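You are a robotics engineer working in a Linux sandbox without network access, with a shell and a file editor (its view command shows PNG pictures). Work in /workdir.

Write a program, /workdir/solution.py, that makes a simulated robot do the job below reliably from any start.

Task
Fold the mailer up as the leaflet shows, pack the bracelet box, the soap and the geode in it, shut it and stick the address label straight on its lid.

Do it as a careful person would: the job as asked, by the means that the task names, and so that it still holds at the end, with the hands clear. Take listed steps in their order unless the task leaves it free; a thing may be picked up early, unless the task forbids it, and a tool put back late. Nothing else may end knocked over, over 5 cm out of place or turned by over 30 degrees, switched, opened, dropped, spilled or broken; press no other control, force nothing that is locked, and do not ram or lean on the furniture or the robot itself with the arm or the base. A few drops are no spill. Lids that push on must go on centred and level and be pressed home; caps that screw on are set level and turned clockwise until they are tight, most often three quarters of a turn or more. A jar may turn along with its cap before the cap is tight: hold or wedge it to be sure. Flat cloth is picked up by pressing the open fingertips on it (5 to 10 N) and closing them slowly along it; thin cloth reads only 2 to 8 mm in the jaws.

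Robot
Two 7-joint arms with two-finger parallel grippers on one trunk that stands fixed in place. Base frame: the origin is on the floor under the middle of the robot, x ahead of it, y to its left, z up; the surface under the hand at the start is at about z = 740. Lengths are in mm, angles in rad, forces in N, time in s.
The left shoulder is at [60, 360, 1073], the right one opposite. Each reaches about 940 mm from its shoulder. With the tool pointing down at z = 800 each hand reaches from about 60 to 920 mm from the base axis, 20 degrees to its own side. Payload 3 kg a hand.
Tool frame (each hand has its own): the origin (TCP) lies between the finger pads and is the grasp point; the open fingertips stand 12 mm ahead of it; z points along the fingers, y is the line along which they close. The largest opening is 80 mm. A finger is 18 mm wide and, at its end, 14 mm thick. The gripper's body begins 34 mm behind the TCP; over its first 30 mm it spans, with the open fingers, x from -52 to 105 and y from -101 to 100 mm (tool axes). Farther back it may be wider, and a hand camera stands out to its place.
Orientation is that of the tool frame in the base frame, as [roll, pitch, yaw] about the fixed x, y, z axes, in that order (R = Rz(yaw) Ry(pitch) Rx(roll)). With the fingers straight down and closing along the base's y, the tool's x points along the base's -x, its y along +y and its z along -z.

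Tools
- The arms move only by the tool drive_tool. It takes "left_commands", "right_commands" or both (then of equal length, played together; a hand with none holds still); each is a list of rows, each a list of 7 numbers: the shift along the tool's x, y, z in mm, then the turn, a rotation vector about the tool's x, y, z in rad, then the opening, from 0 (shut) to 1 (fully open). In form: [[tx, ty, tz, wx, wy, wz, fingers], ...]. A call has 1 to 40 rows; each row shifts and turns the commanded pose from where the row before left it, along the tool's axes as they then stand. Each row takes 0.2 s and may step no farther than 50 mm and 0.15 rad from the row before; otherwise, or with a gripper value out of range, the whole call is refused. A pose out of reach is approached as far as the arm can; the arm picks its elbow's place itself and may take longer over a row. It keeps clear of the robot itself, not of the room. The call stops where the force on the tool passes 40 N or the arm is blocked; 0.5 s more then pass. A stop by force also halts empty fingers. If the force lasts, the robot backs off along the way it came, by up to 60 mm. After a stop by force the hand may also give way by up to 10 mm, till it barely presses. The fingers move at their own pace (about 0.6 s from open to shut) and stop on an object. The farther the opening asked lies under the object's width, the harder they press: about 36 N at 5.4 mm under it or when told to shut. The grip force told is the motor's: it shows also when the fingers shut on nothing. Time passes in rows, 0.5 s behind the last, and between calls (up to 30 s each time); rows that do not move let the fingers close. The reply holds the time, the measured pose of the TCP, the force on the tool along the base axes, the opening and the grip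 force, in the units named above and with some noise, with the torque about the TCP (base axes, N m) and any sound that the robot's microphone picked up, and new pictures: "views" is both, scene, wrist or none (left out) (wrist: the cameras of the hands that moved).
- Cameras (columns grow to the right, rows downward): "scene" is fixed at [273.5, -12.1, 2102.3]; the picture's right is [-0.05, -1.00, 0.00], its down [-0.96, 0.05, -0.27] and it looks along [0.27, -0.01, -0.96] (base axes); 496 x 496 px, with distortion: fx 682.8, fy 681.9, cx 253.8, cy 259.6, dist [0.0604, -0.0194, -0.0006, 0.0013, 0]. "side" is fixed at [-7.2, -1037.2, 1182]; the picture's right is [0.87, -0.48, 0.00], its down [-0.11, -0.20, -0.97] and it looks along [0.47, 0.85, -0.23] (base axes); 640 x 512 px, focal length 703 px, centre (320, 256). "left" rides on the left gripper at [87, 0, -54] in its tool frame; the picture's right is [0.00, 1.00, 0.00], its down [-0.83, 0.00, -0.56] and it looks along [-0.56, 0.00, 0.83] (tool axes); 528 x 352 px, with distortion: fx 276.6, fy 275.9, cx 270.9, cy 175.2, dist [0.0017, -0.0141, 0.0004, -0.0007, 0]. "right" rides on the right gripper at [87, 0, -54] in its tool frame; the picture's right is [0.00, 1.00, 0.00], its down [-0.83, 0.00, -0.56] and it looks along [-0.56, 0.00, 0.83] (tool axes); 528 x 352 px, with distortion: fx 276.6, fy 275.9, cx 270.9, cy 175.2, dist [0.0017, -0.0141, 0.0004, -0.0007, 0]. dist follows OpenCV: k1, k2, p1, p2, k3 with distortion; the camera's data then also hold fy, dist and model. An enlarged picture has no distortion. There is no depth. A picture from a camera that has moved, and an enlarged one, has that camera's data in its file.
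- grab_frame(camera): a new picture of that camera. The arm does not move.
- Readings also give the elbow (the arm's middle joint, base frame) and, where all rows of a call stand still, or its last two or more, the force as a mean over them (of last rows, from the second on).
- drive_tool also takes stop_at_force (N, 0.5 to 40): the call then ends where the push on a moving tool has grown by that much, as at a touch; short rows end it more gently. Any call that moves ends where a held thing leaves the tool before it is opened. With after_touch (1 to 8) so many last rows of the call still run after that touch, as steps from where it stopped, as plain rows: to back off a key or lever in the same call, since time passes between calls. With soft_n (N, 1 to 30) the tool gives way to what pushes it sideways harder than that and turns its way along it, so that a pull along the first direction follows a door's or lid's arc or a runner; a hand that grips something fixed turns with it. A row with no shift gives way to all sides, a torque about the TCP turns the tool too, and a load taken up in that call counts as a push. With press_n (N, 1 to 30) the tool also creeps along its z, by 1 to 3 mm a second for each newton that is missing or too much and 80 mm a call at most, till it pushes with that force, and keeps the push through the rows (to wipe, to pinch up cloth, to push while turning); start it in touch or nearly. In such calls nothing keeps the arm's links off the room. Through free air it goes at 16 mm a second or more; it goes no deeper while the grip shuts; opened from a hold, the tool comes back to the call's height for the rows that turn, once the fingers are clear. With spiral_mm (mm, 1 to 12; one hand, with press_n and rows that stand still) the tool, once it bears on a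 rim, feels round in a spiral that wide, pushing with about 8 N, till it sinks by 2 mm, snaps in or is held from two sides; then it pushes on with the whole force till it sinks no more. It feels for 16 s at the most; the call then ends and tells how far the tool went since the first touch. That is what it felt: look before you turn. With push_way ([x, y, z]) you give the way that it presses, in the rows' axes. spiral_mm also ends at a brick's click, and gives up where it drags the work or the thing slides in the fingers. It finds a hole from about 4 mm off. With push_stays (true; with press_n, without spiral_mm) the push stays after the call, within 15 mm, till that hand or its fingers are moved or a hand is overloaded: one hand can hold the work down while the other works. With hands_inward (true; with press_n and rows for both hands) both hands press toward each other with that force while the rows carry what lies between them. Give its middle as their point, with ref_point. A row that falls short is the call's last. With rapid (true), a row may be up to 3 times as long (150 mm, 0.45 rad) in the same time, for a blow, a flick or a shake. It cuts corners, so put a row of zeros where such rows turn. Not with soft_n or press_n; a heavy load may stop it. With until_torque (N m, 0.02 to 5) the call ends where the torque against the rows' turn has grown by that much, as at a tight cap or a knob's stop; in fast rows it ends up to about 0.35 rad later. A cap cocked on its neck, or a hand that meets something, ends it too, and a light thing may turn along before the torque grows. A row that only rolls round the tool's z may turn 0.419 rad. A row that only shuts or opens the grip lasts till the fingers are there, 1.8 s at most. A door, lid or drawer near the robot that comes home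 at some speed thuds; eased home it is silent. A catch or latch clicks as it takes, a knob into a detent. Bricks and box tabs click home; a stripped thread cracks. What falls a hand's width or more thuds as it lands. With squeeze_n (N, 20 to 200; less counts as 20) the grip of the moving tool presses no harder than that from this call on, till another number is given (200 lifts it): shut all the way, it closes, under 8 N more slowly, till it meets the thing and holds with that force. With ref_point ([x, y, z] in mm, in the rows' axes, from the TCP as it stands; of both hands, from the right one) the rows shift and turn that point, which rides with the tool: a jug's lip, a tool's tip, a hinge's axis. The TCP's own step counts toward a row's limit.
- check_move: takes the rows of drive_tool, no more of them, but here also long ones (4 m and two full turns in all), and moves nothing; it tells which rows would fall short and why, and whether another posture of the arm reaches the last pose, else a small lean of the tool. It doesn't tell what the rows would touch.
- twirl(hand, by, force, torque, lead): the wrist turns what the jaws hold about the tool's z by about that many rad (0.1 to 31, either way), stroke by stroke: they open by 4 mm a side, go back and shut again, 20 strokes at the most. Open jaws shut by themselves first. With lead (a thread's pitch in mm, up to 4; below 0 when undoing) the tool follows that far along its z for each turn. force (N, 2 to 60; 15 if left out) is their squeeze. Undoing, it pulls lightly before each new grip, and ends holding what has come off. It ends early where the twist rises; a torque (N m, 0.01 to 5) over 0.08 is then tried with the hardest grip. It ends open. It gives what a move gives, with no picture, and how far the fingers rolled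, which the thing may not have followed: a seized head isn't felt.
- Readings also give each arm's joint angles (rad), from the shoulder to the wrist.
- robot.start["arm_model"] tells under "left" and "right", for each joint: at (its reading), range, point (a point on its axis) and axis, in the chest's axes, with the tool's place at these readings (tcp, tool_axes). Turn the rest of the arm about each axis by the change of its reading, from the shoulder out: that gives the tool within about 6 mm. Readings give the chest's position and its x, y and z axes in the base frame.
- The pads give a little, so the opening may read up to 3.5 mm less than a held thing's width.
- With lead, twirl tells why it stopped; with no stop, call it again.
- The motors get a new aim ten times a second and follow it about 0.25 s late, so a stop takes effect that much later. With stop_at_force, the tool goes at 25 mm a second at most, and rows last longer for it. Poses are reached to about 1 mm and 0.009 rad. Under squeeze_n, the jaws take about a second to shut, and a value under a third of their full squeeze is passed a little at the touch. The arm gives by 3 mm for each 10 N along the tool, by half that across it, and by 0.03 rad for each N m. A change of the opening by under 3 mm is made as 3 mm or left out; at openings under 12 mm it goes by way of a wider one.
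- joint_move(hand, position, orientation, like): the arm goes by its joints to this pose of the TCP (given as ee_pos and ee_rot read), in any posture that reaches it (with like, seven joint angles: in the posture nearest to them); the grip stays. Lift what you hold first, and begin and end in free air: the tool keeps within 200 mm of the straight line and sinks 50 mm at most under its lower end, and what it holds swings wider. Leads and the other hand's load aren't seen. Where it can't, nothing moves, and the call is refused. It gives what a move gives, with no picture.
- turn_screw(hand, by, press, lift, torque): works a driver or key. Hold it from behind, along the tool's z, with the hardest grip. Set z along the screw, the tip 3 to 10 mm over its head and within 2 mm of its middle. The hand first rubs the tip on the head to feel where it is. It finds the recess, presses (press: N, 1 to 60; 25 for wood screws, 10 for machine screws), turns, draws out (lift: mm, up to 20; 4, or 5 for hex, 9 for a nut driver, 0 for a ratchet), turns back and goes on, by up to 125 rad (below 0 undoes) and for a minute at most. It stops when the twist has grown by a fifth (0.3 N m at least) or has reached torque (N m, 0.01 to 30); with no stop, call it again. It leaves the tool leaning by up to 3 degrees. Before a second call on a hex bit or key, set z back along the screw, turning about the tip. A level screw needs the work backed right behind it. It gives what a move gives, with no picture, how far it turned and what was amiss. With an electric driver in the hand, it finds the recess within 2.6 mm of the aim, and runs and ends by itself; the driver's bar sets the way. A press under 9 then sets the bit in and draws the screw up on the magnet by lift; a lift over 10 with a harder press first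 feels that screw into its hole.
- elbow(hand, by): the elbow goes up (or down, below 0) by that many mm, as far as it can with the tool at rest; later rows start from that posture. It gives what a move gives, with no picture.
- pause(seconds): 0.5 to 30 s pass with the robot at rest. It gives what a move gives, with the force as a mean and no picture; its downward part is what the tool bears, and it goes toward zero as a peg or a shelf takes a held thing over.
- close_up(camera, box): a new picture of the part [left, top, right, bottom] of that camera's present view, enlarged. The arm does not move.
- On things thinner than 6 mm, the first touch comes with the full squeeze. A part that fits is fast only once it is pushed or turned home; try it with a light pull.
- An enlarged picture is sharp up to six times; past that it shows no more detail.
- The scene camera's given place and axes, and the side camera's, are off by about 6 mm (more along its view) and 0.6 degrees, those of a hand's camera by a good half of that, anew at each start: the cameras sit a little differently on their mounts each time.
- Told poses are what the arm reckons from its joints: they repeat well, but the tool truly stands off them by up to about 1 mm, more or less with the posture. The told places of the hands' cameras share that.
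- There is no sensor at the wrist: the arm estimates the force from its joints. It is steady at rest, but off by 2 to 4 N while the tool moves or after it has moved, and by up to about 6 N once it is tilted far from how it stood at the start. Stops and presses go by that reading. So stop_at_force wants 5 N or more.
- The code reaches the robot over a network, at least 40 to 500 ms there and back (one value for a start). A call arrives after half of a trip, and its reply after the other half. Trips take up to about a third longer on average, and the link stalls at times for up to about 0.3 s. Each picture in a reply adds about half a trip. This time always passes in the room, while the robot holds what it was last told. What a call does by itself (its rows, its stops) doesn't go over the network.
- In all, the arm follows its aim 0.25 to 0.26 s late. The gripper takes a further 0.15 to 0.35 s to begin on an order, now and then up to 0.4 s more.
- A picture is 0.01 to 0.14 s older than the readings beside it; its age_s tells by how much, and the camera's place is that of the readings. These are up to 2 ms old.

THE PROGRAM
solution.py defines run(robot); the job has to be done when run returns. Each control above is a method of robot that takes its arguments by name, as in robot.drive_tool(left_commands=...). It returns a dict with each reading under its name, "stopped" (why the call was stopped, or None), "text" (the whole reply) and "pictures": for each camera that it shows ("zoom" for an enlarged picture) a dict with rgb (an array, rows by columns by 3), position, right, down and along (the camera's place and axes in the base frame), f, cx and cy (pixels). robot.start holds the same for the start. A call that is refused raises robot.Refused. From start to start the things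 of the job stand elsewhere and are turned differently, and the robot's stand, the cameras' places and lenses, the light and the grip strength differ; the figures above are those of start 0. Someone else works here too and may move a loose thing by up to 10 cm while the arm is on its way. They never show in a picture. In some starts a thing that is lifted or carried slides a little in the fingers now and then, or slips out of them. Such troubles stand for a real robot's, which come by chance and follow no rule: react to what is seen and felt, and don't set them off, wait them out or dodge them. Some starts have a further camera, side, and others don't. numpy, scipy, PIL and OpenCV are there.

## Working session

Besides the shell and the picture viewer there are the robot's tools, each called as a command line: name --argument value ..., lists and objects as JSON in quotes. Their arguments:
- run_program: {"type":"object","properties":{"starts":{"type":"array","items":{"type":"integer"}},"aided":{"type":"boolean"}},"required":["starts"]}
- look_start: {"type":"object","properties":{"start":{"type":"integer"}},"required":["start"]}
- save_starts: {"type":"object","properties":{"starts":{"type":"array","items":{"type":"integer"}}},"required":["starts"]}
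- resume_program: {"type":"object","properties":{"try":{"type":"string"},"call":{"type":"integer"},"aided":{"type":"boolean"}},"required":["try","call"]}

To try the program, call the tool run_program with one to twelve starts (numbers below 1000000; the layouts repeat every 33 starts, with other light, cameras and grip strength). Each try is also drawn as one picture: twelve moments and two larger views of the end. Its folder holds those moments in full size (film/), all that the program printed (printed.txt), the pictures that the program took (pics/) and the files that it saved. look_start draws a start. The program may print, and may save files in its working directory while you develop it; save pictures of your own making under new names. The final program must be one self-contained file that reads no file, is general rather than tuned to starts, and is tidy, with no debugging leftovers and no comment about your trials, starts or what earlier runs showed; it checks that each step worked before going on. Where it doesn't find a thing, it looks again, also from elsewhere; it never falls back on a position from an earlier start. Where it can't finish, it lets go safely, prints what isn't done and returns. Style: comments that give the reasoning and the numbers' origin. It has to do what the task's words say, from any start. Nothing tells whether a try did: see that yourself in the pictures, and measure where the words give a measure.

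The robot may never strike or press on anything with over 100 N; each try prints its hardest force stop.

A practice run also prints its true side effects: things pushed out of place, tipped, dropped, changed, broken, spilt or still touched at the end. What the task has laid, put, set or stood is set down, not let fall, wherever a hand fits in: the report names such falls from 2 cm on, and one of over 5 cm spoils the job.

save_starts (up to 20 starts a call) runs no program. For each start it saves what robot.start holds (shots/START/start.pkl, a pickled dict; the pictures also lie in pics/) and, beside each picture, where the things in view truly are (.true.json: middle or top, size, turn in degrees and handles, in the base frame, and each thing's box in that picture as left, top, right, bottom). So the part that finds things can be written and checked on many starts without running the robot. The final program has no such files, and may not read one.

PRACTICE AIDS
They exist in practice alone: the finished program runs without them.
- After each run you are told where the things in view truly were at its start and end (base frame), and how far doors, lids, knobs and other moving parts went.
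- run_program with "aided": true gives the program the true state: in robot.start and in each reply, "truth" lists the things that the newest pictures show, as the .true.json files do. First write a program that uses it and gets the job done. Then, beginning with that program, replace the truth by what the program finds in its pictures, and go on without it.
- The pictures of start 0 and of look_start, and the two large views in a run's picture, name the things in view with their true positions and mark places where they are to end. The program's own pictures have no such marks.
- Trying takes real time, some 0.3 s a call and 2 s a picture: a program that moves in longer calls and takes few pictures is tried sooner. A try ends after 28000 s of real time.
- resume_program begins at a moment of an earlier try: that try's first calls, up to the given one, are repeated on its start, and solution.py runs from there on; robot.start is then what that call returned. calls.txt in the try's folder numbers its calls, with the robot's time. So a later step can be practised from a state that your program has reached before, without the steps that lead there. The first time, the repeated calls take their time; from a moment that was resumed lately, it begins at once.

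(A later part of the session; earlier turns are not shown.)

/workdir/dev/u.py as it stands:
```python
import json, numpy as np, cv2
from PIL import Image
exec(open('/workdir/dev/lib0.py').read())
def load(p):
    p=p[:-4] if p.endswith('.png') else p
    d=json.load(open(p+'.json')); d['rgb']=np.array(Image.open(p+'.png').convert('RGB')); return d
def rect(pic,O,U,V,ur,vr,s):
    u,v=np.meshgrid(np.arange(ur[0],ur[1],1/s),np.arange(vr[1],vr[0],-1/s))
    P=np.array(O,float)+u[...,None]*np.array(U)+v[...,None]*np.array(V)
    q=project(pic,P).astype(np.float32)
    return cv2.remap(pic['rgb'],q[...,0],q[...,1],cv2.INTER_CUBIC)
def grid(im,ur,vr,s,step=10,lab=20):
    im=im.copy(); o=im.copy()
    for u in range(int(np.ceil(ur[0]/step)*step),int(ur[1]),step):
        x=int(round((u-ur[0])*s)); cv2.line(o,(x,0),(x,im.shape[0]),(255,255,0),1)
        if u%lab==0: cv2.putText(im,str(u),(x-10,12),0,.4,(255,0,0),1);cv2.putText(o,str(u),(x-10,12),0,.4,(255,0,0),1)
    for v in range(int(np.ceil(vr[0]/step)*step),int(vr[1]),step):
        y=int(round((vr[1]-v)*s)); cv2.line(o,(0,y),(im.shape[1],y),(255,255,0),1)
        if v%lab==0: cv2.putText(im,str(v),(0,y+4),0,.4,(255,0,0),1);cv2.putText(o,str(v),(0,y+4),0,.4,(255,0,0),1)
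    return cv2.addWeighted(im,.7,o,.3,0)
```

```bash
cd /workdir && cat src/b_vision.py; cat dev/z_dev.py; cat dev/build.py
```

```text
# ---------------------------------------------------------------- pictures

WOOD = np.array([150., 127., 92.])      # each picture is scaled so that the table has this colour
GOODS = {'bracelet box': (56., 88., 19.), 'soap': (44., 64., 18.), 'geode': (48., 56., 19.)}
LABEL = (88., 46.)
FEEDER = (118., 120., 75.)              # the label lies on its top, with its middle over the front face


def chroma(rgb):
    """Log ratios red/green and blue/green: they tell colours apart whatever the shade."""
    logs = np.log(np.asarray(rgb, np.float32) + 6)
    return logs[..., 0] - logs[..., 1], logs[..., 2] - logs[..., 1]


class Camera:
    """What is learnt about a camera: how far it sits off its told place and axes, and its colour cast."""

    def __init__(self, name):
        self.name = name
        self.spread = np.array([6, 6, 10, .6, .6, .6] if name == 'scene' else [3.5, 3.5, 6, .35, .35, .35])    # as told
        self.error = np.zeros(6)
        self.gain = 1.


class View:
    """A picture, its camera and what its colours say. `balls` cover the hands, which hide what is behind them."""

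    def __init__(self, picture, camera, balls):
        self.camera = camera
        axes = np.array([picture['right'], picture['down'], picture['along']], float).T
        self.told = pose(picture['position'], Rotation.from_matrix(axes).as_matrix())
        self.focal = np.array([picture['f'], picture.get('fy', picture['f'])], float)
        self.centre = np.array([picture['cx'], picture['cy']], float) - .5
        self.dist = picture.get('dist')
        rgb = cv2.GaussianBlur(np.asarray(picture['rgb'], np.float32), (0, 0), .6)
        self.shape = rgb.shape[:2]
        self.clear = np.ones(self.shape, np.uint8)
        pixels, depths = self.project(balls[:, :3])
        for pixel, depth, radius in zip(pixels, depths, balls[:, 3]):
            if depth > 2.5 * radius + 30 and np.abs(pixel).max() < 2000:
                cv2.circle(self.clear, tuple(int(c) for c in pixel), int(1.25 * radius * self.focal[0] / depth), 0, -1)
        self.clear = self.clear > 0
        self.balance(rgb)
        rgb *= camera.gain
        self.red, self.blue = chroma(rgb)
        self.light = rgb.mean(-1) / WOOD.mean()
        self.tealness = (rgb[..., 1] + rgb[..., 2]) / 2 - rgb[..., 0]
        self.teal = (self.red < -.33) & (np.abs(self.blue) < .25) & self.clear
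        self.warm = (self.red - self.blue > .22) & (self.red > -.02) & (self.blue < -.06) & self.clear

    def balance(self, rgb):
        """Sets the camera's gains so that the wood in the middle of the table has its usual colour."""
        x, y = np.meshgrid(np.arange(540, 720, 6.), np.arange(-450, 520, 6.))
        colours = self.sample(rgb, np.stack([x, y, np.full_like(x, TABLE)], -1)).reshape(-1, 3)
        red, blue = chroma(colours)
        colours = colours[(red > 0) & (red < .36) & (blue < -.13) & (blue > -.55)]
        if len(colours) > 500:
            self.camera.gain = WOOD / np.median(colours, 0)

    def frame(self):
        return self.told @ pose(self.camera.error[:3], rotation(self.camera.error[3:]))

    def project(self, points):
        frame = self.frame()
        q = (points - frame[:3, 3]) @ frame[:3, :3]
        xy = q[..., :2] / np.maximum(q[..., 2:], 10)
        if self.dist is not None:
            k1, k2, p1, p2, k3 = self.dist
            x, y = np.clip(xy[..., 0], -1.3, 1.3), np.clip(xy[..., 1], -1.3, 1.3)
            r = x * x + y * y
            xy = xy * (1 + r * (k1 + r * (k2 + r * k3)))[..., None] + np.stack(
                [2 * p1 * x * y + p2 * (r + 2 * x * x), 2 * p2 * x * y + p1 * (r + 2 * y * y)], -1)
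        return xy * self.focal + self.centre, q[..., 2]

    def sample(self, image, points):
        """The image's values at a two-dimensional array of points in the room; zero outside the picture."""
        return lookup(image, self.project(points)[0])

    def silhouette(self, frames, shrink=1):
        mask = np.zeros((self.shape[0] // shrink, self.shape[1] // shrink), np.uint8)
        corners = self.project(np.vstack([apply(frame, OUTLINE[name]) for name, frame in frames.items()]))[0]
        corners = np.clip(((corners + .5) / shrink - .5) * 8, -3e4, 3e4).astype(np.int32)
        for polygon in np.split(corners, np.cumsum([len(OUTLINE[name]) for name in frames])[:-1]):
            cv2.fillConvexPoly(mask, polygon, 1, shift=3)
        return mask


def lookup(image, pixels):
    pixels = pixels.astype(np.float32)
    return cv2.remap(np.asarray(image, np.float32), pixels[..., 0], pixels[..., 1], cv2.INTER_LINEAR)


def plane(centre, reach, cell, z):
    """A square of points at height z: rows run along x, columns along y."""
    steps = np.arange(-reach, reach + cell / 2, cell)
    x, y = np.meshgrid(centre[0] + steps, centre[1] + steps, indexing='ij')
    return np.stack([x, y, np.full_like(x, z)], -1)


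def largest_patch(mask):
    labels, count = ndimage.label(mask)
    if not count:
        return mask
    return labels == 1 + np.argmax(np.bincount(labels.ravel())[1:])


# ---------------------------------------------------------------- finding the mailer

def overlap_score(views, around):
    """A function that tells how much teal, less how much table, a state's silhouette covers (mm^2 per view)."""
    gains = []
    for view in views:
        gain = np.where(view.teal, 1, np.where(view.warm, -1, -.15 * view.clear)).astype(np.float32)
        gain = cv2.resize(gain, (view.shape[1] // 2, view.shape[0] // 2), interpolation=cv2.INTER_AREA)
        gains.append(gain * (2 * view.project(around)[1] / view.focal[0]) ** 2 / len(views))

    def score(state):
        frames = panel_frames(state)
        return sum(float(gain[view.silhouette(frames, 2) > 0].sum()) for view, gain in zip(views, gains))
    return score


def climb(score, guess, spread):
    """Pattern search over the entries named in `spread`, held weakly to the guess."""
    ways = [{name: 1} for name in spread]
    ways += [{PANELS[name][0]: 1, name: -1} for name in spread if name in PANELS and PANELS[name][0] in spread]

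    def value(state):
        return score(state) - 15 * sum(((state[name] - guess[name]) / spread[name]) ** 2 for name in spread)
    guess = {**dict.fromkeys(spread, 0.), **guess}
    best, most = guess, value(guess)
    for share in (1, .5, .25, .12):
        for _ in range(6):
            before = most
            for way in ways:
                step = share * min(spread[name] for name in way)
                for sign in (1, -1):
                    state = {**best, **{name: best[name] + sign * step * k for name, k in way.items()}}
                    worth = value(state)
                    if worth > most:
                        best, most = state, worth
                        break
            if most == before:
                break
    return best, most


def match_edges(view, state, reach):
    """Pairs points of the model's outline with the nearest step from teal to table across it."""
    frames = panel_frames(state)
    covered = view.silhouette(frames)
    eye = view.frame()[:3, 3]
    rows = []
    for index, (name, frame) in enumerate(frames.items()):
        sight = eye - apply(frame, OUTLINE[name].mean(0))
        facing = sight @ frame[:3, 2] / np.linalg.norm(sight)
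        if abs(facing) < .15:
            continue
        local, outward, crease = RIM[name][:, :3].copy(), RIM[name][:, 3:6], RIM[name][:, 6]
        local[:, 2] += np.sign(facing) * CARD / 2 * (1 - crease)       # cut edges are brown: only the face is teal
        pixels, depth = view.project(apply(frame, local))
        along = view.project(apply(frame, local + np.cross(outward, [0, 0, 1])))[0] - pixels
        normal = along[:, ::-1] * [1, -1] / (np.linalg.norm(along, axis=1, keepdims=True) + 1e-9)
        normal *= np.sign(((view.project(apply(frame, local + outward))[0] - pixels) * normal).sum(1, keepdims=True))
        bulge = crease * CARD / 2 * view.focal[0] / np.maximum(depth, 10)
        rows.append(np.c_[np.full(len(local), index), local, normal, pixels + normal * bulge[:, None], bulge][depth > 60])
    rows = np.vstack(rows)
    rows = rows[lookup(covered, (rows[:, 6:8] + 3 * rows[:, 4:6])[None])[0] < .1]
    offsets = np.arange(-reach - 3, reach + 3.1, .5)
    pixels = rows[:, None, 6:8] + offsets[:, None] * rows[:, None, 4:6]
    tealness, teal, warm = (lookup(image, pixels) for image in (view.tealness, view.teal, view.warm))
    fall = (tealness[:, 4:-8] - tealness[:, 8:-4])
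    valid = (teal[:, 1:-11] > .5) & (warm[:, 11:-1] > .5)
    best = np.argmax(valid * fall / (1 + (offsets[6:-6] / reach) ** 2), 1)
    each = np.arange(len(rows))
    near = np.clip(best[:, None] + np.arange(-3, 4), 0, fall.shape[1] - 1)
    weight = np.maximum(fall[each[:, None], near] - .5 * fall[each, best][:, None], 0) + 1e-9
    found = (weight * offsets[6:-6][near]).sum(1) / weight.sum(1)
    good = valid[each, best] & (fall[each, best] > 8)
    rows[:, 6:8] += rows[:, 4:6] * (found - rows[:, 8])[:, None]
    return rows[good]


def fit_edges(views, state, spread, cameras=()):
    """Refines the entries of the state named in `spread`, and the given cameras' errors, on the outline's edges.

    Returns the state and the share of the edge points that lie within a pixel and a half of the model."""
    names = list(spread)
    prior = np.r_[[state.get(name, 0.) for name in names], np.zeros(6 * len(cameras))]
    sigma = np.concatenate([[spread[name] for name in names]] + [camera.spread for camera in cameras])
    x = np.concatenate([prior[:len(names)]] + [camera.error for camera in cameras])

    def unpack(x):
        for camera, error in zip(cameras, x[len(names):].reshape(-1, 6)):
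            camera.error = error
        return {**state, **dict(zip(names, x))}

    def misses(x):
        frames = np.array(list(panel_frames(unpack(x)).values()))
        parts = []
        for view, rows in zip(views, matches):
            frame = frames[rows[:, 0].astype(int)]
            points = np.einsum('nij,nj->ni', frame[:, :3, :3], rows[:, 1:4]) + frame[:, :3, 3]
            parts.append(((view.project(points)[0] - rows[:, 6:8]) * rows[:, 4:6]).sum(1))
        return np.concatenate(parts)

    for reach in (12, 9, 6, 4, 3, 3):
        matches = [match_edges(view, unpack(x), reach) for view in views]
        miss = misses(x)
        if len(miss) < 20:
            return unpack(x), 0.
        slope = np.stack([misses(x + .01 * step) - miss for step in np.eye(len(x))], 1) / .01
        change = np.zeros(len(x))
        for _ in range(5):
            weight = .3 / (1 + ((miss + slope @ change) / (reach / 4)) ** 2) ** 2
            change = np.linalg.solve(slope.T @ (weight[:, None] * slope) + np.diag(sigma ** -2.),
                                     -slope.T @ (weight * miss) - (x - prior) / sigma ** 2)
        x = x + change
    matches = [match_edges(view, unpack(x), 8) for view in views]
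    return unpack(x), float(np.mean(np.abs(misses(x)) < 1.5))


def agreement(views, state):
    """How well the state's silhouette and the teal around it coincide (0 to 1), over all views."""
    frames = panel_frames(state)
    shared = either = 0
    for view in views:
        covered = view.silhouette(frames) > 0
        labels = ndimage.label(view.teal)[0]
        teal = np.isin(labels, np.unique(labels[covered & view.teal]))
        shared += (covered & teal).sum()
        either += (teal | covered & view.warm).sum()
    return shared / max(either, 1)


def follow(views, guesses, spread):
    """The mailer's state, searched near the guesses and, if it may have moved, around them. None if nothing fits."""
    score = overlap_score(views, middle_of(guesses[0]))
    for wide in (False, True):
        if wide and 'x' in spread:
            steps = np.arange(-150, 151, 30)
            guesses = sorted(({**guess, 'x': guess['x'] + x, 'y': guess['y'] + y, 'yaw': guess['yaw'] + turn} for guess in guesses
                              for x in steps for y in steps for turn in range(-45, 46, 15)), key=score)[-3:]
        scaled = {name: size * (2.5 if wide else 1) for name, size in spread.items()}
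        state = max((climb(score, guess, scaled) for guess in guesses), key=lambda found: found[1])[0]
        state, share = fit_edges(views, state, spread)
        if share > .5 and agreement(views, state) > .85:
            return state
    return None


def find_blank(views):
    """Tries the flat blank at every place and turn on a map of the teal that the views show."""
    cell = 6.
    points = plane((600, 0), 540, cell, TABLE + CARD)
    gain = sum(view.sample(view.teal * 1. - view.warm - .3 * (view.clear & ~view.teal & ~view.warm), points) for view in views)
    best = None
    for yaw in range(-180, 180, 3):
        stencil = np.zeros((101, 101), np.float32)
        for corners in OUTLINE.values():
            cv2.fillConvexPoly(stencil, np.int32((apply(flat(0, 0, yaw), corners)[:, 1::-1] / cell + 50) * 8), 1, shift=3)
        scores = cv2.filter2D(gain.astype(np.float32), -1, stencil, borderType=cv2.BORDER_CONSTANT) / stencil.sum()
        where = np.unravel_index(np.argmax(scores), scores.shape)
        if best is None or scores[where] > best[0]:
            best = scores[where], {'x': points[where][0], 'y': points[where][1], 'yaw': float(yaw)}
    return best[1] if best[0] > .4 else None


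# ---------------------------------------------------------------- finding the other things

def mark_of(view, name):
    """The colour that only this good has: pink card, the soap's green band, purple crystals."""
    if name == 'bracelet box':
        return (view.red > .3) & (view.blue > -.08) & (view.blue < .45) & (view.light > .4) & view.clear
    if name == 'soap':
        return (view.red < -.07) & (view.blue < -.22) & (view.light > .4) & view.clear
    return (view.blue > .55) & (view.red > .1) & view.clear


def top_of(view, name):
    """The colours of a good's top: its mark, with the cream soap or the geode's pale rim."""
    mask = mark_of(view, name)
    if name == 'soap':
        mask = mask | (view.red < .11) & (view.red > -.3) & (view.blue < -.07) & (view.light > 1.1)
    if name == 'geode':
        mask = mask | (view.blue > -.12) & (view.red > -.27) & (view.red < .22) & (view.light > .6) | (view.blue > .3)
    return mask & view.clear


def spot_good(views, name, floor=TABLE):
    """Where most of the views show a good's mark, or None."""
    points = plane((620, 150), 520, 4., floor + GOODS[name][2])
    marked = sum(ndimage.uniform_filter(view.sample(mark_of(view, name), points), 5) for view in views)
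    bare = sum(ndimage.uniform_filter(view.sample(view.warm & ~top_of(view, name), points), 3) for view in views)
    score = ndimage.uniform_filter(marked - bare, 7 if name == 'bracelet box' else 2)
    return points[largest_patch(score > .7 * score.max())].mean(0)[:2] if score.max() > .45 else None


def rectangle(points):
    """Middle, bearing of the short side, short and long side of the least rectangle around the points."""
    centre, (a, b), angle = cv2.minAreaRect(points[:, :2].astype(np.float32))
    return np.array(centre), wrap(angle + 90 * (a > b), -90, 180), min(a, b) + .5, max(a, b) + .5


def measure_good(view, name, near, floor=TABLE):
    """The pose of a good near a place: x runs along its short side. None if it is not seen whole."""
    short, long, height = GOODS[name]
    points = plane(near, 150, 1., floor + height)
    mark = largest_patch(ndimage.binary_opening(view.sample(mark_of(view, name), points) > .5, iterations=2))
    if mark.sum() < 120:
        return None
    top = view.sample(top_of(view, name), points) > .5
    top &= np.linalg.norm(points - points[mark].mean(0), axis=-1) < np.hypot(short, long) / 2 + 14
    top = ndimage.binary_fill_holes(ndimage.binary_closing(top, iterations=2))
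    top = largest_patch(ndimage.binary_opening(top, iterations=4))
    if name != 'geode':
        # A box shows a side too. Its top is what stays of the patch when that is slid away by the side's width.
        shift = (points[mark].mean(0) - view.frame()[:3, 3]) * (height / (view.frame()[2, 3] - floor))
        top &= ndimage.shift(top, shift[:2] * (1. if name == 'bracelet box' else .6), order=0)
    if top.sum() < .5 * short * long:
        return None
    centre, yaw, a, b = rectangle(points[top])
    if abs(a - short) > 9 or abs(b - long) > 10:
        return None
    if name == 'geode':
        # An uneven stone sits still in the jaws where it is narrowest.
        yaw = min(range(-90, 90, 2), key=lambda turn: np.ptp(points[top][:, :2] @ unit(turn)))
    return flat(*centre, yaw, floor)


def white_patches(view, points, least_light):
    """Rectangles round the patches of white that have about the label's size."""
    white = (np.abs(view.red) < .16) & (view.blue > -.17) & (view.blue < .17) & (view.light > least_light) & view.clear
    cell = points[1, 0, 0] - points[0, 0, 0]
    mask = ndimage.binary_fill_holes(ndimage.binary_closing(view.sample(white, points) > .5, iterations=int(3 / cell)))
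    labels, count = ndimage.label(ndimage.binary_opening(mask, iterations=int(7 / cell)))
    patches = [rectangle(points[labels == 1 + k]) for k in range(count)]
    return [patch for patch in patches if abs(patch[2] - LABEL[1]) < 8 and abs(patch[3] - LABEL[0]) < 9]


def find_label(view, near=(620, -280), reach=360):
    """The pose of the label on its feeder, x pointing into the feeder. None if it is not seen whole."""
    points = plane(near, reach, 2. if reach > 150 else .5, TABLE + FEEDER[2])
    dark = (view.light < .95) & (view.blue > -.05) & (view.red < .08) & (view.red > -.3)
    for centre, yaw, _, _ in white_patches(view, points, 1.2):
        for way in (yaw, yaw + 180):
            frame = flat(*centre, way, TABLE + FEEDER[2])
            if view.sample(dark, apply(frame, plane((68, 0), 36, 6., 0))).mean() > .75:
                return frame
    return None




# ======== development wrapper (not part of the final program)
import pickle, sys, time, traceback, base64
np.set_printoptions(precision=1, suppress=True, linewidth=250)
LOG = open('log.txt', 'w', buffering=1)
TN = {'front': 'front wall', 'back': 'back wall', 'lid': 'lid', 'tuck': 'tuck flap'}
for _s in ('left ', 'right '):
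    TN.update({_s + a: _s + b for a, b in (('back ear', 'back ear'), ('front ear', 'front ear'), ('wing', 'lid wing'), ('outer', 'outer wall'), ('top', 'wall top'), ('inner', 'inner wall'))})
SHORT = {n: (n[0].upper() if ' ' not in n else n[0] + ''.join(w[0] for w in n.split()[1:])) for n in TN}


def log(*a):
    print(*a, file=LOG)


class Spy:
    def __init__(self, robot):
        self._r, self.start, self.Refused = robot, robot.start, robot.Refused
        self.n, self.truth, self.t, self.fresh, self.pics = FIRST_CALL, {}, 0, set(), 0
        self.seen, self.moved = {}, 0
        self.take(robot.start)

    def take(self, r):
        if r.get('truth'):
            self.fresh = {t['name'] for t in r['truth']}
        for t in r.get('truth') or []:
            self.truth[t['name']] = t
            if r.get('pictures'):
                self.seen[t['name']] = self.n
            self.seen.setdefault(t['name'], -1)

    def state(self):
        m = self.truth.get('mailer')
        if not m:
            return None
        st = {'x': m['centre'][0], 'y': m['centre'][1], 'yaw': m['yaw']}
        st.update({n: self.truth['mailer ' + t]['now'] for n, t in TN.items() if 'mailer ' + t in self.truth and self.seen['mailer ' + t] >= self.moved})
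        return st

    def __getattr__(self, name):
        def call(**kw):
            keys = [k for k in kw if k.endswith('_commands')]
            if name == 'drive_tool' and len(kw[keys[0]]) > 2 and any(f'{f.name}:{f.lineno}'.startswith(tuple(SPLIT)) for f in traceback.extract_stack()) \
                    and not any(f.name == 'travel' for f in traceback.extract_stack()):
                for i in range(0, len(kw[keys[0]]), 2):
                    r = call(**{**kw, **{k: kw[k][i:i + 2] for k in keys}})
                    if r['stopped']:
                        break
                return r
            where = '>'.join(f'{f.name}:{f.lineno}' for f in traceback.extract_stack()[:-1] if f.name in Job.__dict__ and f.name not in ('attempt', 'view'))
            via = [f.name for f in traceback.extract_stack()[:-1] if f.name in Arms.__dict__][:1]
            r = getattr(self._r, name)(**kw)
            self.n += 1
            self.take(r)
            self.t = r.get('time', self.t)
            if name == 'check_move':
                if 'fall short' in r['text']:
                    log(self.n, where, 'CHECK', r['text'][:230].replace('\n', ' / '))
                return r
            if name in ('grab_frame', 'close_up'):
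                self.pics += 1
                log(self.n, name, kw['camera'], 'pic', self.pics)
                return r
            self.moved = self.n
            hands = [h for h in HANDS if h + '_commands' in kw or kw.get('hand') == h]
            rows = max([len(kw[h + '_commands']) for h in hands if h + '_commands' in kw] or [0])
            heard = [l[:260] for l in r['text'].splitlines() if not l.startswith(('stops so far', 'time', 'left_', 'right_', 'chest', 'left joints', 'right joints', 'stopped'))]
            log(self.n, f'{self.t:.0f}s', where, *via, rows or name, *[
                f"|{h[0]} {np.array(r[h + '_ee_pos'])} F{np.rint(r[h + '_force']).astype(int)} o{r[h + '_opening']:.1f}" for h in (HANDS if SPLIT else hands or HANDS)],
                *heard, *(['STOP', r['stopped'][:90]] if r['stopped'] else []))
            if TRACE and any(k in where for k in TRACE) and hands:
                self.n += 1
                self.pics += 1
                self.take(self._r.grab_frame(camera='scene'))
                log(self.n, '      true', fmt(self.state()))
            return r
        return call


def fmt(st, other=None):
    if st is None:
        return '-'
    return ' '.join(f"{SHORT.get(k, k)}={v:.0f}" + (f"({wrap(v - other[k]):+.1f})" if other and k in other and abs(wrap(v - other[k])) > (.9 if k in ('x', 'y', 'yaw') else 2.5) else '')
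                    for k, v in st.items() if abs(v) > .6 or k in ('x', 'y', 'yaw') or other and abs(other.get(k, 0)) > 2.5)


SPY = None
_follow, _view_init, _measure = follow, View.__init__, measure_good


def view_init(self, picture, camera, balls):
    _view_init(self, picture, camera, balls)
    self.meta = dict(n=SPY.n, pic=SPY.pics, camera=camera.name, balls=balls, error=camera.error.copy(), gain=camera.gain)


View.__init__ = view_init


def follow(views, guesses, spread):
    t0 = time.process_time()
    st = _follow(views, guesses, spread)
    tr = SPY.state()
    pickle.dump(dict(views=[v.meta for v in views], guesses=guesses, spread=spread, truth=tr, found=st, fresh=SPY.fresh), open(f'look_{SPY.n}.pkl', 'wb'))
    log('   LOOK', fmt(st and {**dict.fromkeys(['x', 'y', 'yaw', *TN], 0.), **st}, tr), '' if st else 'FAILED true: ' + fmt(tr), f'[{time.process_time() - t0:.1f}s', f'{agreement(views, st):.2f}]' if st else ']')
    return st


def measure_good(view, name, near, floor=TABLE):
    g = _measure(view, name, near, floor)
    t = SPY.truth.get(name)
    if view.meta['n'] == SPY.n:
        pickle.dump(dict(view=view.meta, name=name, near=near, floor=floor, truth=t), open(f'good_{SPY.n}.pkl', 'wb'))
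        log('   GOOD', name, None if g is None else (g[:2, 3], round(bearing(g[:, 0]))), t and (t['centre'], t['yaw'], t['tilt']))
    return g


def run(robot):
    global SPY
    SPY = spy = Spy(robot)
    first = 0
    if STATE:
        spy.start = {**spy.pause(seconds=.5), 'arm_model': pickle.loads(base64.b64decode(STATE)).get('arm_model') or ARM_MODEL}
    job = Job(spy)
    if STATE:
        saved = pickle.loads(base64.b64decode(STATE))
        first = saved['index']
        job.room.__dict__.update(saved['room'])
        if job.room.clutter is not None:
            job.room.clutter = ndimage.distance_transform_edt(~np.unpackbits(job.room.clutter)[:job.room.GRID[..., 0].size].reshape(job.room.GRID.shape[:2]).astype(bool)) * job.room.CELL
        for name, d in saved['cameras'].items():
            job.cameras[name].__dict__.update(d)
        job.__dict__.update(saved['job'])
        job.arms.jaws, job.arms.load = saved['jaws'], saved['load']
        job.overview = job.view('scene')
    steps = job.steps()
    t0 = time.time()
    for index, (what, step, tries) in enumerate(steps):
        if index < first:
            continue
        room = dict(job.room.__dict__)
        if room['clutter'] is not None:
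            room['clutter'] = np.packbits(room['clutter'] == 0)
        pickle.dump(dict(index=index, call=spy.n, room=room, cameras={n: c.__dict__ for n, c in job.cameras.items()}, jaws=job.arms.jaws, load=job.arms.load,
                         job={k: v for k, v in job.__dict__.items() if k not in ('robot', 'room', 'arms', 'cameras', 'overview')}), open(f'state_{index}.pkl', 'wb'))
        if index > LAST_STEP:
            break
        log(f'==== {index} {what} (from call {spy.n}, {spy.t:.0f} s, real {time.time() - t0:.0f} s)')

        def logged(attempt):
            try:
                ok = step(attempt)
            except Trouble as t:
                log('   TROUBLE', t)
                raise
            log('   RESULT', ok)
            return ok
        try:
            ok = job.attempt(what, logged, min(tries, MAX_TRIES))
        except Exception:
            print(traceback.format_exc()[-900:])
            log(traceback.format_exc())
            return
        if index == 0 and ok:
            log('   SURVEY', fmt(job.room.mailer, spy.state()), 'edge', job.room.edge, job.walls_at, job.box_at, {n: c.error for n, c in job.cameras.items()})
            log('   ', {n: (g[:2, 3], round(bearing(g[:, 0])), spy.truth.get(n, {}).get('centre'), spy.truth.get(n, {}).get('yaw')) for n, g in job.room.goods.items()},
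                job.room.label[:3, 3], bearing(job.room.label[:, 0]), spy.truth.get('address label'))
        if not ok:
            print('FAILED at', index, what)
            break
    else:
        print('ALL DONE')
    print(f'{spy.n} calls, {spy.t:.0f} s, real {time.time() - t0:.0f} s')
"""build.py [final] | [run=NNN step=K] [last=K] [tries=N] [trace=a,b]"""
import sys,glob,pickle,base64
src=''.join(open(f).read()+'\n' for f in sorted(glob.glob('/workdir/src/[a-f]_*.py')))
import re
src=re.sub(r'\n{4,}','\n\n\n',src).rstrip()+'\n'
if 'final' not in sys.argv:
    a=dict(x.split('=') for x in sys.argv[1:])
    state,first='',0
    if 'run' in a:
        d=glob.glob(f"/workdir/runs/{a['run']}_*")[0]
        raw=open(f"{d}/state_{a['step']}.pkl",'rb').read(); first=pickle.loads(raw)['call']; state=base64.b64encode(raw).decode()
        print('resume',d.split('/')[-1],first)
    src+=f"\nFIRST_CALL={first}\nLAST_STEP={a.get('last',99)}\nMAX_TRIES={a.get('tries',9)}\nTRACE={[t for t in a.get('trace','').split(',') if t]}\nSPLIT={[t for t in a.get('split','').split(',') if t]}\nSTATE={state!r}\nARM_MODEL={pickle.load(open('/workdir/shots/0/start.pkl','rb'))['arm_model']!r}\n"+open('/workdir/dev/z_dev.py').read()
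compile(src,'solution.py','exec')
open('/workdir/solution.py','w').write(src)
```

```bash
cd /workdir && grep -A14 "^==== 20" runs/068_start6/log.txt | cut -c1-330; grep -A14 "^==== 20" runs/067_start6/log.txt | cut -c1-250
```

```text
==== 20 shut the lid (from call 473, 852 s, real 219 s)
474 shut_lid:1669 CHECK right hand would fall short: row 12 (row 12: the arm is stretched; short by 4.0 mm and 0.017 rad; no clear posture reaches the last pose from here; it does with the tool turned by [0.175, -0.175, -0.105] rad about the base axes)
475 shut_lid:1669 CHECK right hand would fall short: row 8 (row 8: the arm is stretched; short by 7.0 mm and 0.017 rad; no clear posture reaches the last pose from here; it does with the tool turned by [0.175, -0.175, -0.105] rad about the base axes)
476 shut_lid:1669 CHECK right hand would fall short: row 12 (row 12: the arm is stretched; short by 6.0 mm and 0.0 rad; no clear posture reaches the last pose from here; it does with the tool turned by [0.175, -0.175, -0.105] rad about the base axes)
477 shut_lid:1669 CHECK right hand would fall short: row 12 (row 12: the arm is stretched; short by 8.0 mm and 0.0 rad; no clear posture reaches the last pose from here; it does with the tool turned by [0.175, -0.175, -0.105] rad about the base axes)
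478 shut_lid:1669 CHECK right hand would fall short: row 7, 8 (row 7: the arm is stretched; short by 10.0 mm and 0.035 rad; no clear posture reaches the last pose from here; it does with the tool turned by [0.175, -0.175, -0.105] rad about the base axes)
479 shut_lid:1669 CHECK right hand would fall short: row 12 (row 12: the arm is stretched; short by 5.0 mm and 0.017 rad; no clear posture reaches the last pose from here; it does with the tool turned by [0.175, -0.175, -0.105] rad about the base axes)
480 shut_lid:1669 CHECK right hand would fall short: row 7, 8, 9, 10, 11, 12 (row 7: the arm is stretched; short by 16.0 mm and 0.035 rad; no clear posture reaches the last pose from here; it does with the tool turned by [0.175, -0.175, -0.105] rad about
481 shut_lid:1669 CHECK right hand would fall short: row 8 (row 8: the arm is stretched; short by 7.0 mm and 0.017 rad; no clear posture reaches the last pose from here; it does with the tool turned by [0.175, -0.175, -0.105] rad about the base axes)
482 shut_lid:1669 CHECK right hand would fall short: row 12 (row 12: the arm is stretched; short by 8.0 mm and 0.0 rad; no clear posture reaches the last pose from here; it does with the tool turned by [0.175, -0.175, -0.105] rad about the base axes)
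483 shut_lid:1669 CHECK right hand would fall short: row 12 (row 12: the arm is stretched; short by 6.0 mm and 0.0 rad; no clear posture reaches the last pose from here; it does with the tool turned by [0.175, -0.175, -0.105] rad about the base axes)
   TROUBLE no clear way for the right hand
484 855s recover:1799 withdraw pause |l [ 442.1  361.8 1049. ] F[1 1 0] o80.0 |r [ 441.2  -17.5 1049.4] F[0 2 0] o80.0
486 856s recover:1801>look:1134>stand_by:1126 travel 1 |l [ 445.9  362.5 1049.1] F[0 1 0] o80.0 |r [ 446.4  -17.4 1048.8] F[-2  0  1] o80.0
487 close_up scene pic 29
==== 20 shut the lid (from call 453, 827 s, real 230 s)
455 832s shut_lid:1644 travel 14 |r [529.8 167.1 929. ] F[1 0 2] o45.0
456 833s shut_lid:1645 move 5 |r [504.9 165.6 891. ] F[0 2 1] o45.0
457 837s shut_lid:1647 move 10 |r [474.7 163.8 868.7] F[0 0 2] o45.0
458 838s shut_lid:1650 move 3 |r [472.7 163.7 861.4] F[0 1 2] o35.1
459 841s shut_lid:1650 move 15 |r [454.4 162.6 824.9] F[-2  1  2] o30.8
460 843s shut_lid:1652 move 9 |r [455.4 162.5 825.5] F[1 1 3] o30.4 STOP stopped in row 4 (right hand): the held thing left the tool; the commanded pose is now the
461 844s shut_lid:1652 move 4 |r [457.5 163.4 826. ] F[-2  0  2] o30.2
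462 847s shut_lid:1654 move 10 |r [457.6 163.5 812.8] F[-4 -4 14] o29.6
463 852s shut_lid:1658 pause pause |l [ 435.8  353.8 1049.2] F[2 1 0] o80.0 |r [457.6 163.6 812.8] F[-4 -3 13] o29.6
464 854s shut_lid:1659>let_go:1338 move 3 |r [457.2 163.4 820.1] F[ 0  2 -3] o30.2
465 855s shut_lid:1659>let_go:1339 move 3 |r [457.3 163.4 845.9] F[-1  3 -1] o30.2
467 859s shut_lid:1660>look:1131>stand_by:1123 travel 13 |l [ 440.7  355.7 1048.7] F[1 1 0] o80.0 |r [ 440.6  -24.8 1050.1] F[ 0  2 -3] o80.0
468 close_up scene pic 26
469 grab_frame left pic 27
```

```bash
cd /workdir && sed -n 55,97p dev/geo.py; cat dev/tv.py; cat dev/plan_test.py | head -40; python3 -c "
import pickle;s=pickle.load(open('shots/0/start.pkl','rb'));m=s['arm_model']['left'];print(m)"
```

```text
        g=np.stack(np.meshgrid(*[np.linspace(-a,a,max(2,int(a/4)+1)) for a in h]),-1).reshape(-1,3); out[n]=ap(H@M,g)
    a=np.linspace(0,6.28,20)
    out['flange']=ap(H,[(r*np.cos(t),r*np.sin(t),z) for t in a for r,z in ((43,-115),(43,-140),(43,-170),(47,-200),(47,-240),(40,-285))])
    return out
def clear(H,o,A,skip=(),lim=8,table=True):
    """near pairs between a hand (mailer frame) and the blank / table"""
    F=frames(A); out=[]
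    for n in PAN:
        for k,d in hand_sd(H,o,ap(F[n],PTS[n])).items():
            if d.min()-1.5<lim and not any(s in (n,k,k[:3]+':'+n) for s in skip): out.append((round(float(d.min()-1.5)),k,n))
    if table:
        for k,p in hand_pts(H,o).items():
            if p[:,2].min()<lim and not k.startswith('tip'): out.append((round(float(p[:,2].min())),k,'table'))
    return sorted(out)
def hh(H1,o1,H2,o2):
    return min((round(float(d.min())),k,n) for n,p in hand_pts(H2,o2).items() for k,d in hand_sd(H1,o1,p).items())
AM=pickle.load(open('/workdir/shots/0/start.pkl','rb'))['arm_model']
def fk(h,q):
    m=AM[h]; M=T([0,0,1073.2],np.eye(3)); pts=[]; ax=[]
    for i in range(7):
        p=np.array(m['point'][i]); a=np.array(m['axis'][i]); pts.append(ap(M,p)); ax.append(M[:3,:3]@a)
        R=Rot.from_rotvec(a*(q[i]-m['at'][i])).as_matrix(); M=M@T(p-R@p,R)
    return M@T(m['tcp'],np.array(m['tool_axes']).T),np.array(pts),np.array(ax)
def ik(h,H,q=None,n=150):
    m=AM[h]; q=np.array(m['at'] if q is None else q); lo,hi=np.array(m['range']).T
    for i in range(n):
        M,p,a=fk(h,q); e=np.r_[(H[:3,3]-M[:3,3])/300,Rot.from_matrix(H[:3,:3]@M[:3,:3].T).as_rotvec()]
        if np.linalg.norm(e)<1e-3 and i>5: break
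        J=np.r_[np.cross(a,M[:3,3]-p).T/300,a.T]; Ji=J.T@np.linalg.inv(J@J.T+1e-3*np.eye(6))
        c=(q-(lo+hi)/2)/((hi-lo)/2); dq=Ji@e-(np.eye(7)-Ji@J)@(c**5)*0.3
        q=np.clip(q+dq*min(1,.25/np.abs(dq).max()),lo,hi)
    return q,np.linalg.norm(e)*300
def draw(A,hands,views=((0,2),(1,2),(0,1)),s=1.0,size=(520,380),c=(0,40,110)):
    F=frames(A); ims=[]
    for i,j in views:
        im=np.full((size[1],size[0],3),255,np.uint8)
        px=lambda p:np.c_[(p[:,i]-c[i])*s+size[0]/2,size[1]/2-(p[:,j]-c[j])*s].astype(np.int32)
        if j==2: y=int(size[1]/2+c[2]*s); cv2.line(im,(0,y),(size[0],y),(150,100,50),1)
        for n in PAN: cv2.polylines(im,[px(ap(F[n],np.c_[PAN[n][3],np.full(len(PAN[n][3]),1.5)]))],True,(0,140,140),2)
        for (H,o),col in zip(hands,((200,0,0),(0,0,200))):
            for p in hand_pts(H,o).values(): cv2.polylines(im,[cv2.convexHull(px(p))],True,col,1)
        ims.append(im)
    return np.hstack(ims)
import json,glob,pickle,time,sys
from PIL import Image
for _f in sorted(glob.glob('/workdir/src/[a-f]_*.py')): exec(compile(open(_f).read(),_f,'exec'))
np.set_printoptions(precision=1, suppress=True, linewidth=200)
def truth(s):
    d={}
    for f in glob.glob(f'/workdir/shots/{s}/pics/*.true.json'):
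        j=json.load(open(f))
        for t in (j if isinstance(j,list) else j['things']): d[t['name']]=t
    return d
def balls_of(r):
    out=[]
    for h in HANDS:
        b=hand_balls(r[h+'_opening']); out.append(np.c_[apply(pose(r[h+'_ee_pos'],Rotation.from_euler('xyz',r[h+'_ee_rot']).as_matrix()),b[:,:3]),b[:,3]])
    return np.vstack(out)
def shot(s):
    st=pickle.load(open(f'/workdir/shots/{s}/start.pkl','rb')); mounts=[Camera(c) for c in ('scene','left','right')]
    return [View(st['pictures'][c.name],c,balls_of(st)) for c in mounts],truth(s),st
def overlay(view,rgb,state,rows=None,k=1):
    im=cv2.resize(np.ascontiguousarray(rgb),None,fx=k,fy=k,interpolation=cv2.INTER_CUBIC)
    for n,f in panel_frames(state).items():
        cv2.polylines(im,[np.int32(np.clip(((view.project(apply(f,OUTLINE[n]))[0]+.5)*k-.5)*8,-3e4,3e4))],True,(255,255,0),1,cv2.LINE_AA,3)
    if rows is not None:
        for r in rows: cv2.circle(im,tuple(np.int32((r[6:8]+.5)*k)),1,(255,0,0),-1)
    return im
exec(open('/workdir/dev/tv.py').read())
import sys,time
def room_of(s):
    views,tr,st=shot(s)
    room=Room()
    m=tr['mailer']; room.mailer={'x':m['centre'][0],'y':m['centre'][1],'yaw':m['yaw']}
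    for n in GOODS:
        if n in tr: room.goods[n]=flat(*tr[n]['centre'][:2],tr[n]['yaw'])
    l=tr['address label']
    room.label=flat(*l['centre'][:2],wrap(l['yaw']+90,-90,180),815)
    room.chart(views)
    x,y=room.GRID[...,0],room.GRID[...,1]
    hidden=(room.clutter==0)&((x>room.edge+400)|(y>560)|(y<-560))
    room.clutter=ndimage.distance_transform_edt(~hidden)*room.CELL
    return room
def px(p): return np.int32(np.stack([(700-p[...,1])*.3,(1050-p[...,0])*.3],-1))
def drawblank(im,st,col):
    for n,f in panel_frames(st).items(): cv2.polylines(im,[px(apply(f,OUTLINE[n]))],True,col,1)
def drawgood(im,n,f,col):
    a,b=np.array(GOODS[n][:2])/2
    cv2.polylines(im,[px(apply(f,[[a,b,0],[-a,b,0],[-a,-b,0],[a,-b,0]]))],True,col,2)
if __name__=='__main__':
  ims=[]
  for s in map(int,sys.argv[1:]):
    room=room_of(s); t=time.time()
    W=work_place(room, WALL_STANCE, 0, -70, range(-130, 150, 10)); B=work_place(room, BOX_STANCE, -90, 30, range(-30, 180, 10))
    t1=time.time(); sl=plan_slides(room,room.mailer,W,False); t2=time.time()
    use=ground_in_use(room,sl,W,B)
    im=np.full((270,420,3),255,np.uint8)
    G=px(room.GRID)
    for mask,col in((use==0,(225,225,255)),(room.clutter==0,(150,150,150))):
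        for p in G[mask]: cv2.circle(im,tuple(map(int,p)),1,col,-1)
    cv2.line(im,(0,int((1050-room.edge)*.3)),(420,int((1050-room.edge)*.3)),(0,0,0),1)
    F,h=room.feeder(); cv2.fillPoly(im,[px(apply(F,np.array([[1,1,0],[-1,1,0],[-1,-1,0],[1,-1,0]])*h))],(60,60,60))
    drawblank(im,room.mailer,(0,150,150))
    costs=[];at=room.mailer
    for pair,stop in sl:
        drawblank(im,stop,(255,120,0) if stop is not sl[-1][1] else (0,0,255))
        costs.append(round(slide_cost(room,between(at,stop,9),pair,False))); at=stop
    parks=[]
{'at': [0.02653, 0.07453, 0.00175, 2.20453, 0.00035, 0.86167, 0.02897], 'range': [[-2.86234, 2.86234], [-1.72788, 1.72788], [-2.86234, 2.86234], [0.10472, 3.03687], [-2.86234, 2.86234], [-0.57596, 3.12414], [-3.64774, 2.07694]], 'point': [[60.0, 360.0, 0.0], [60.0, 360.0, 0.0], [83.5, 359.4, 315.1], [165.8, 357.0, 309.0], [510.9, 347.2, 121.8], [510.9, 347.2, 121.8], [599.0, 344.7, 14.9]], 'axis': [[0.0, 0.0, -1.0], [0.0266, 0.9996, 0.0], [-0.0745, 0.002, -0.9972], [0.0283, 0.9996, -0.0001], [-0.7592, 0.0216, 0.6505], [0.028, 0.9996, -0.0004], [-0.0008, 0.0005, 1.0]], 'slides': [False, False, False, False, False, False, False], 'tcp': [599.1, 344.7, -85.1], 'tool_axes': [[-1.0, -0.0009, -0.0008], [-0.0009, 1.0, -0.0005], [0.0008, -0.0005, -1.0]]}
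```

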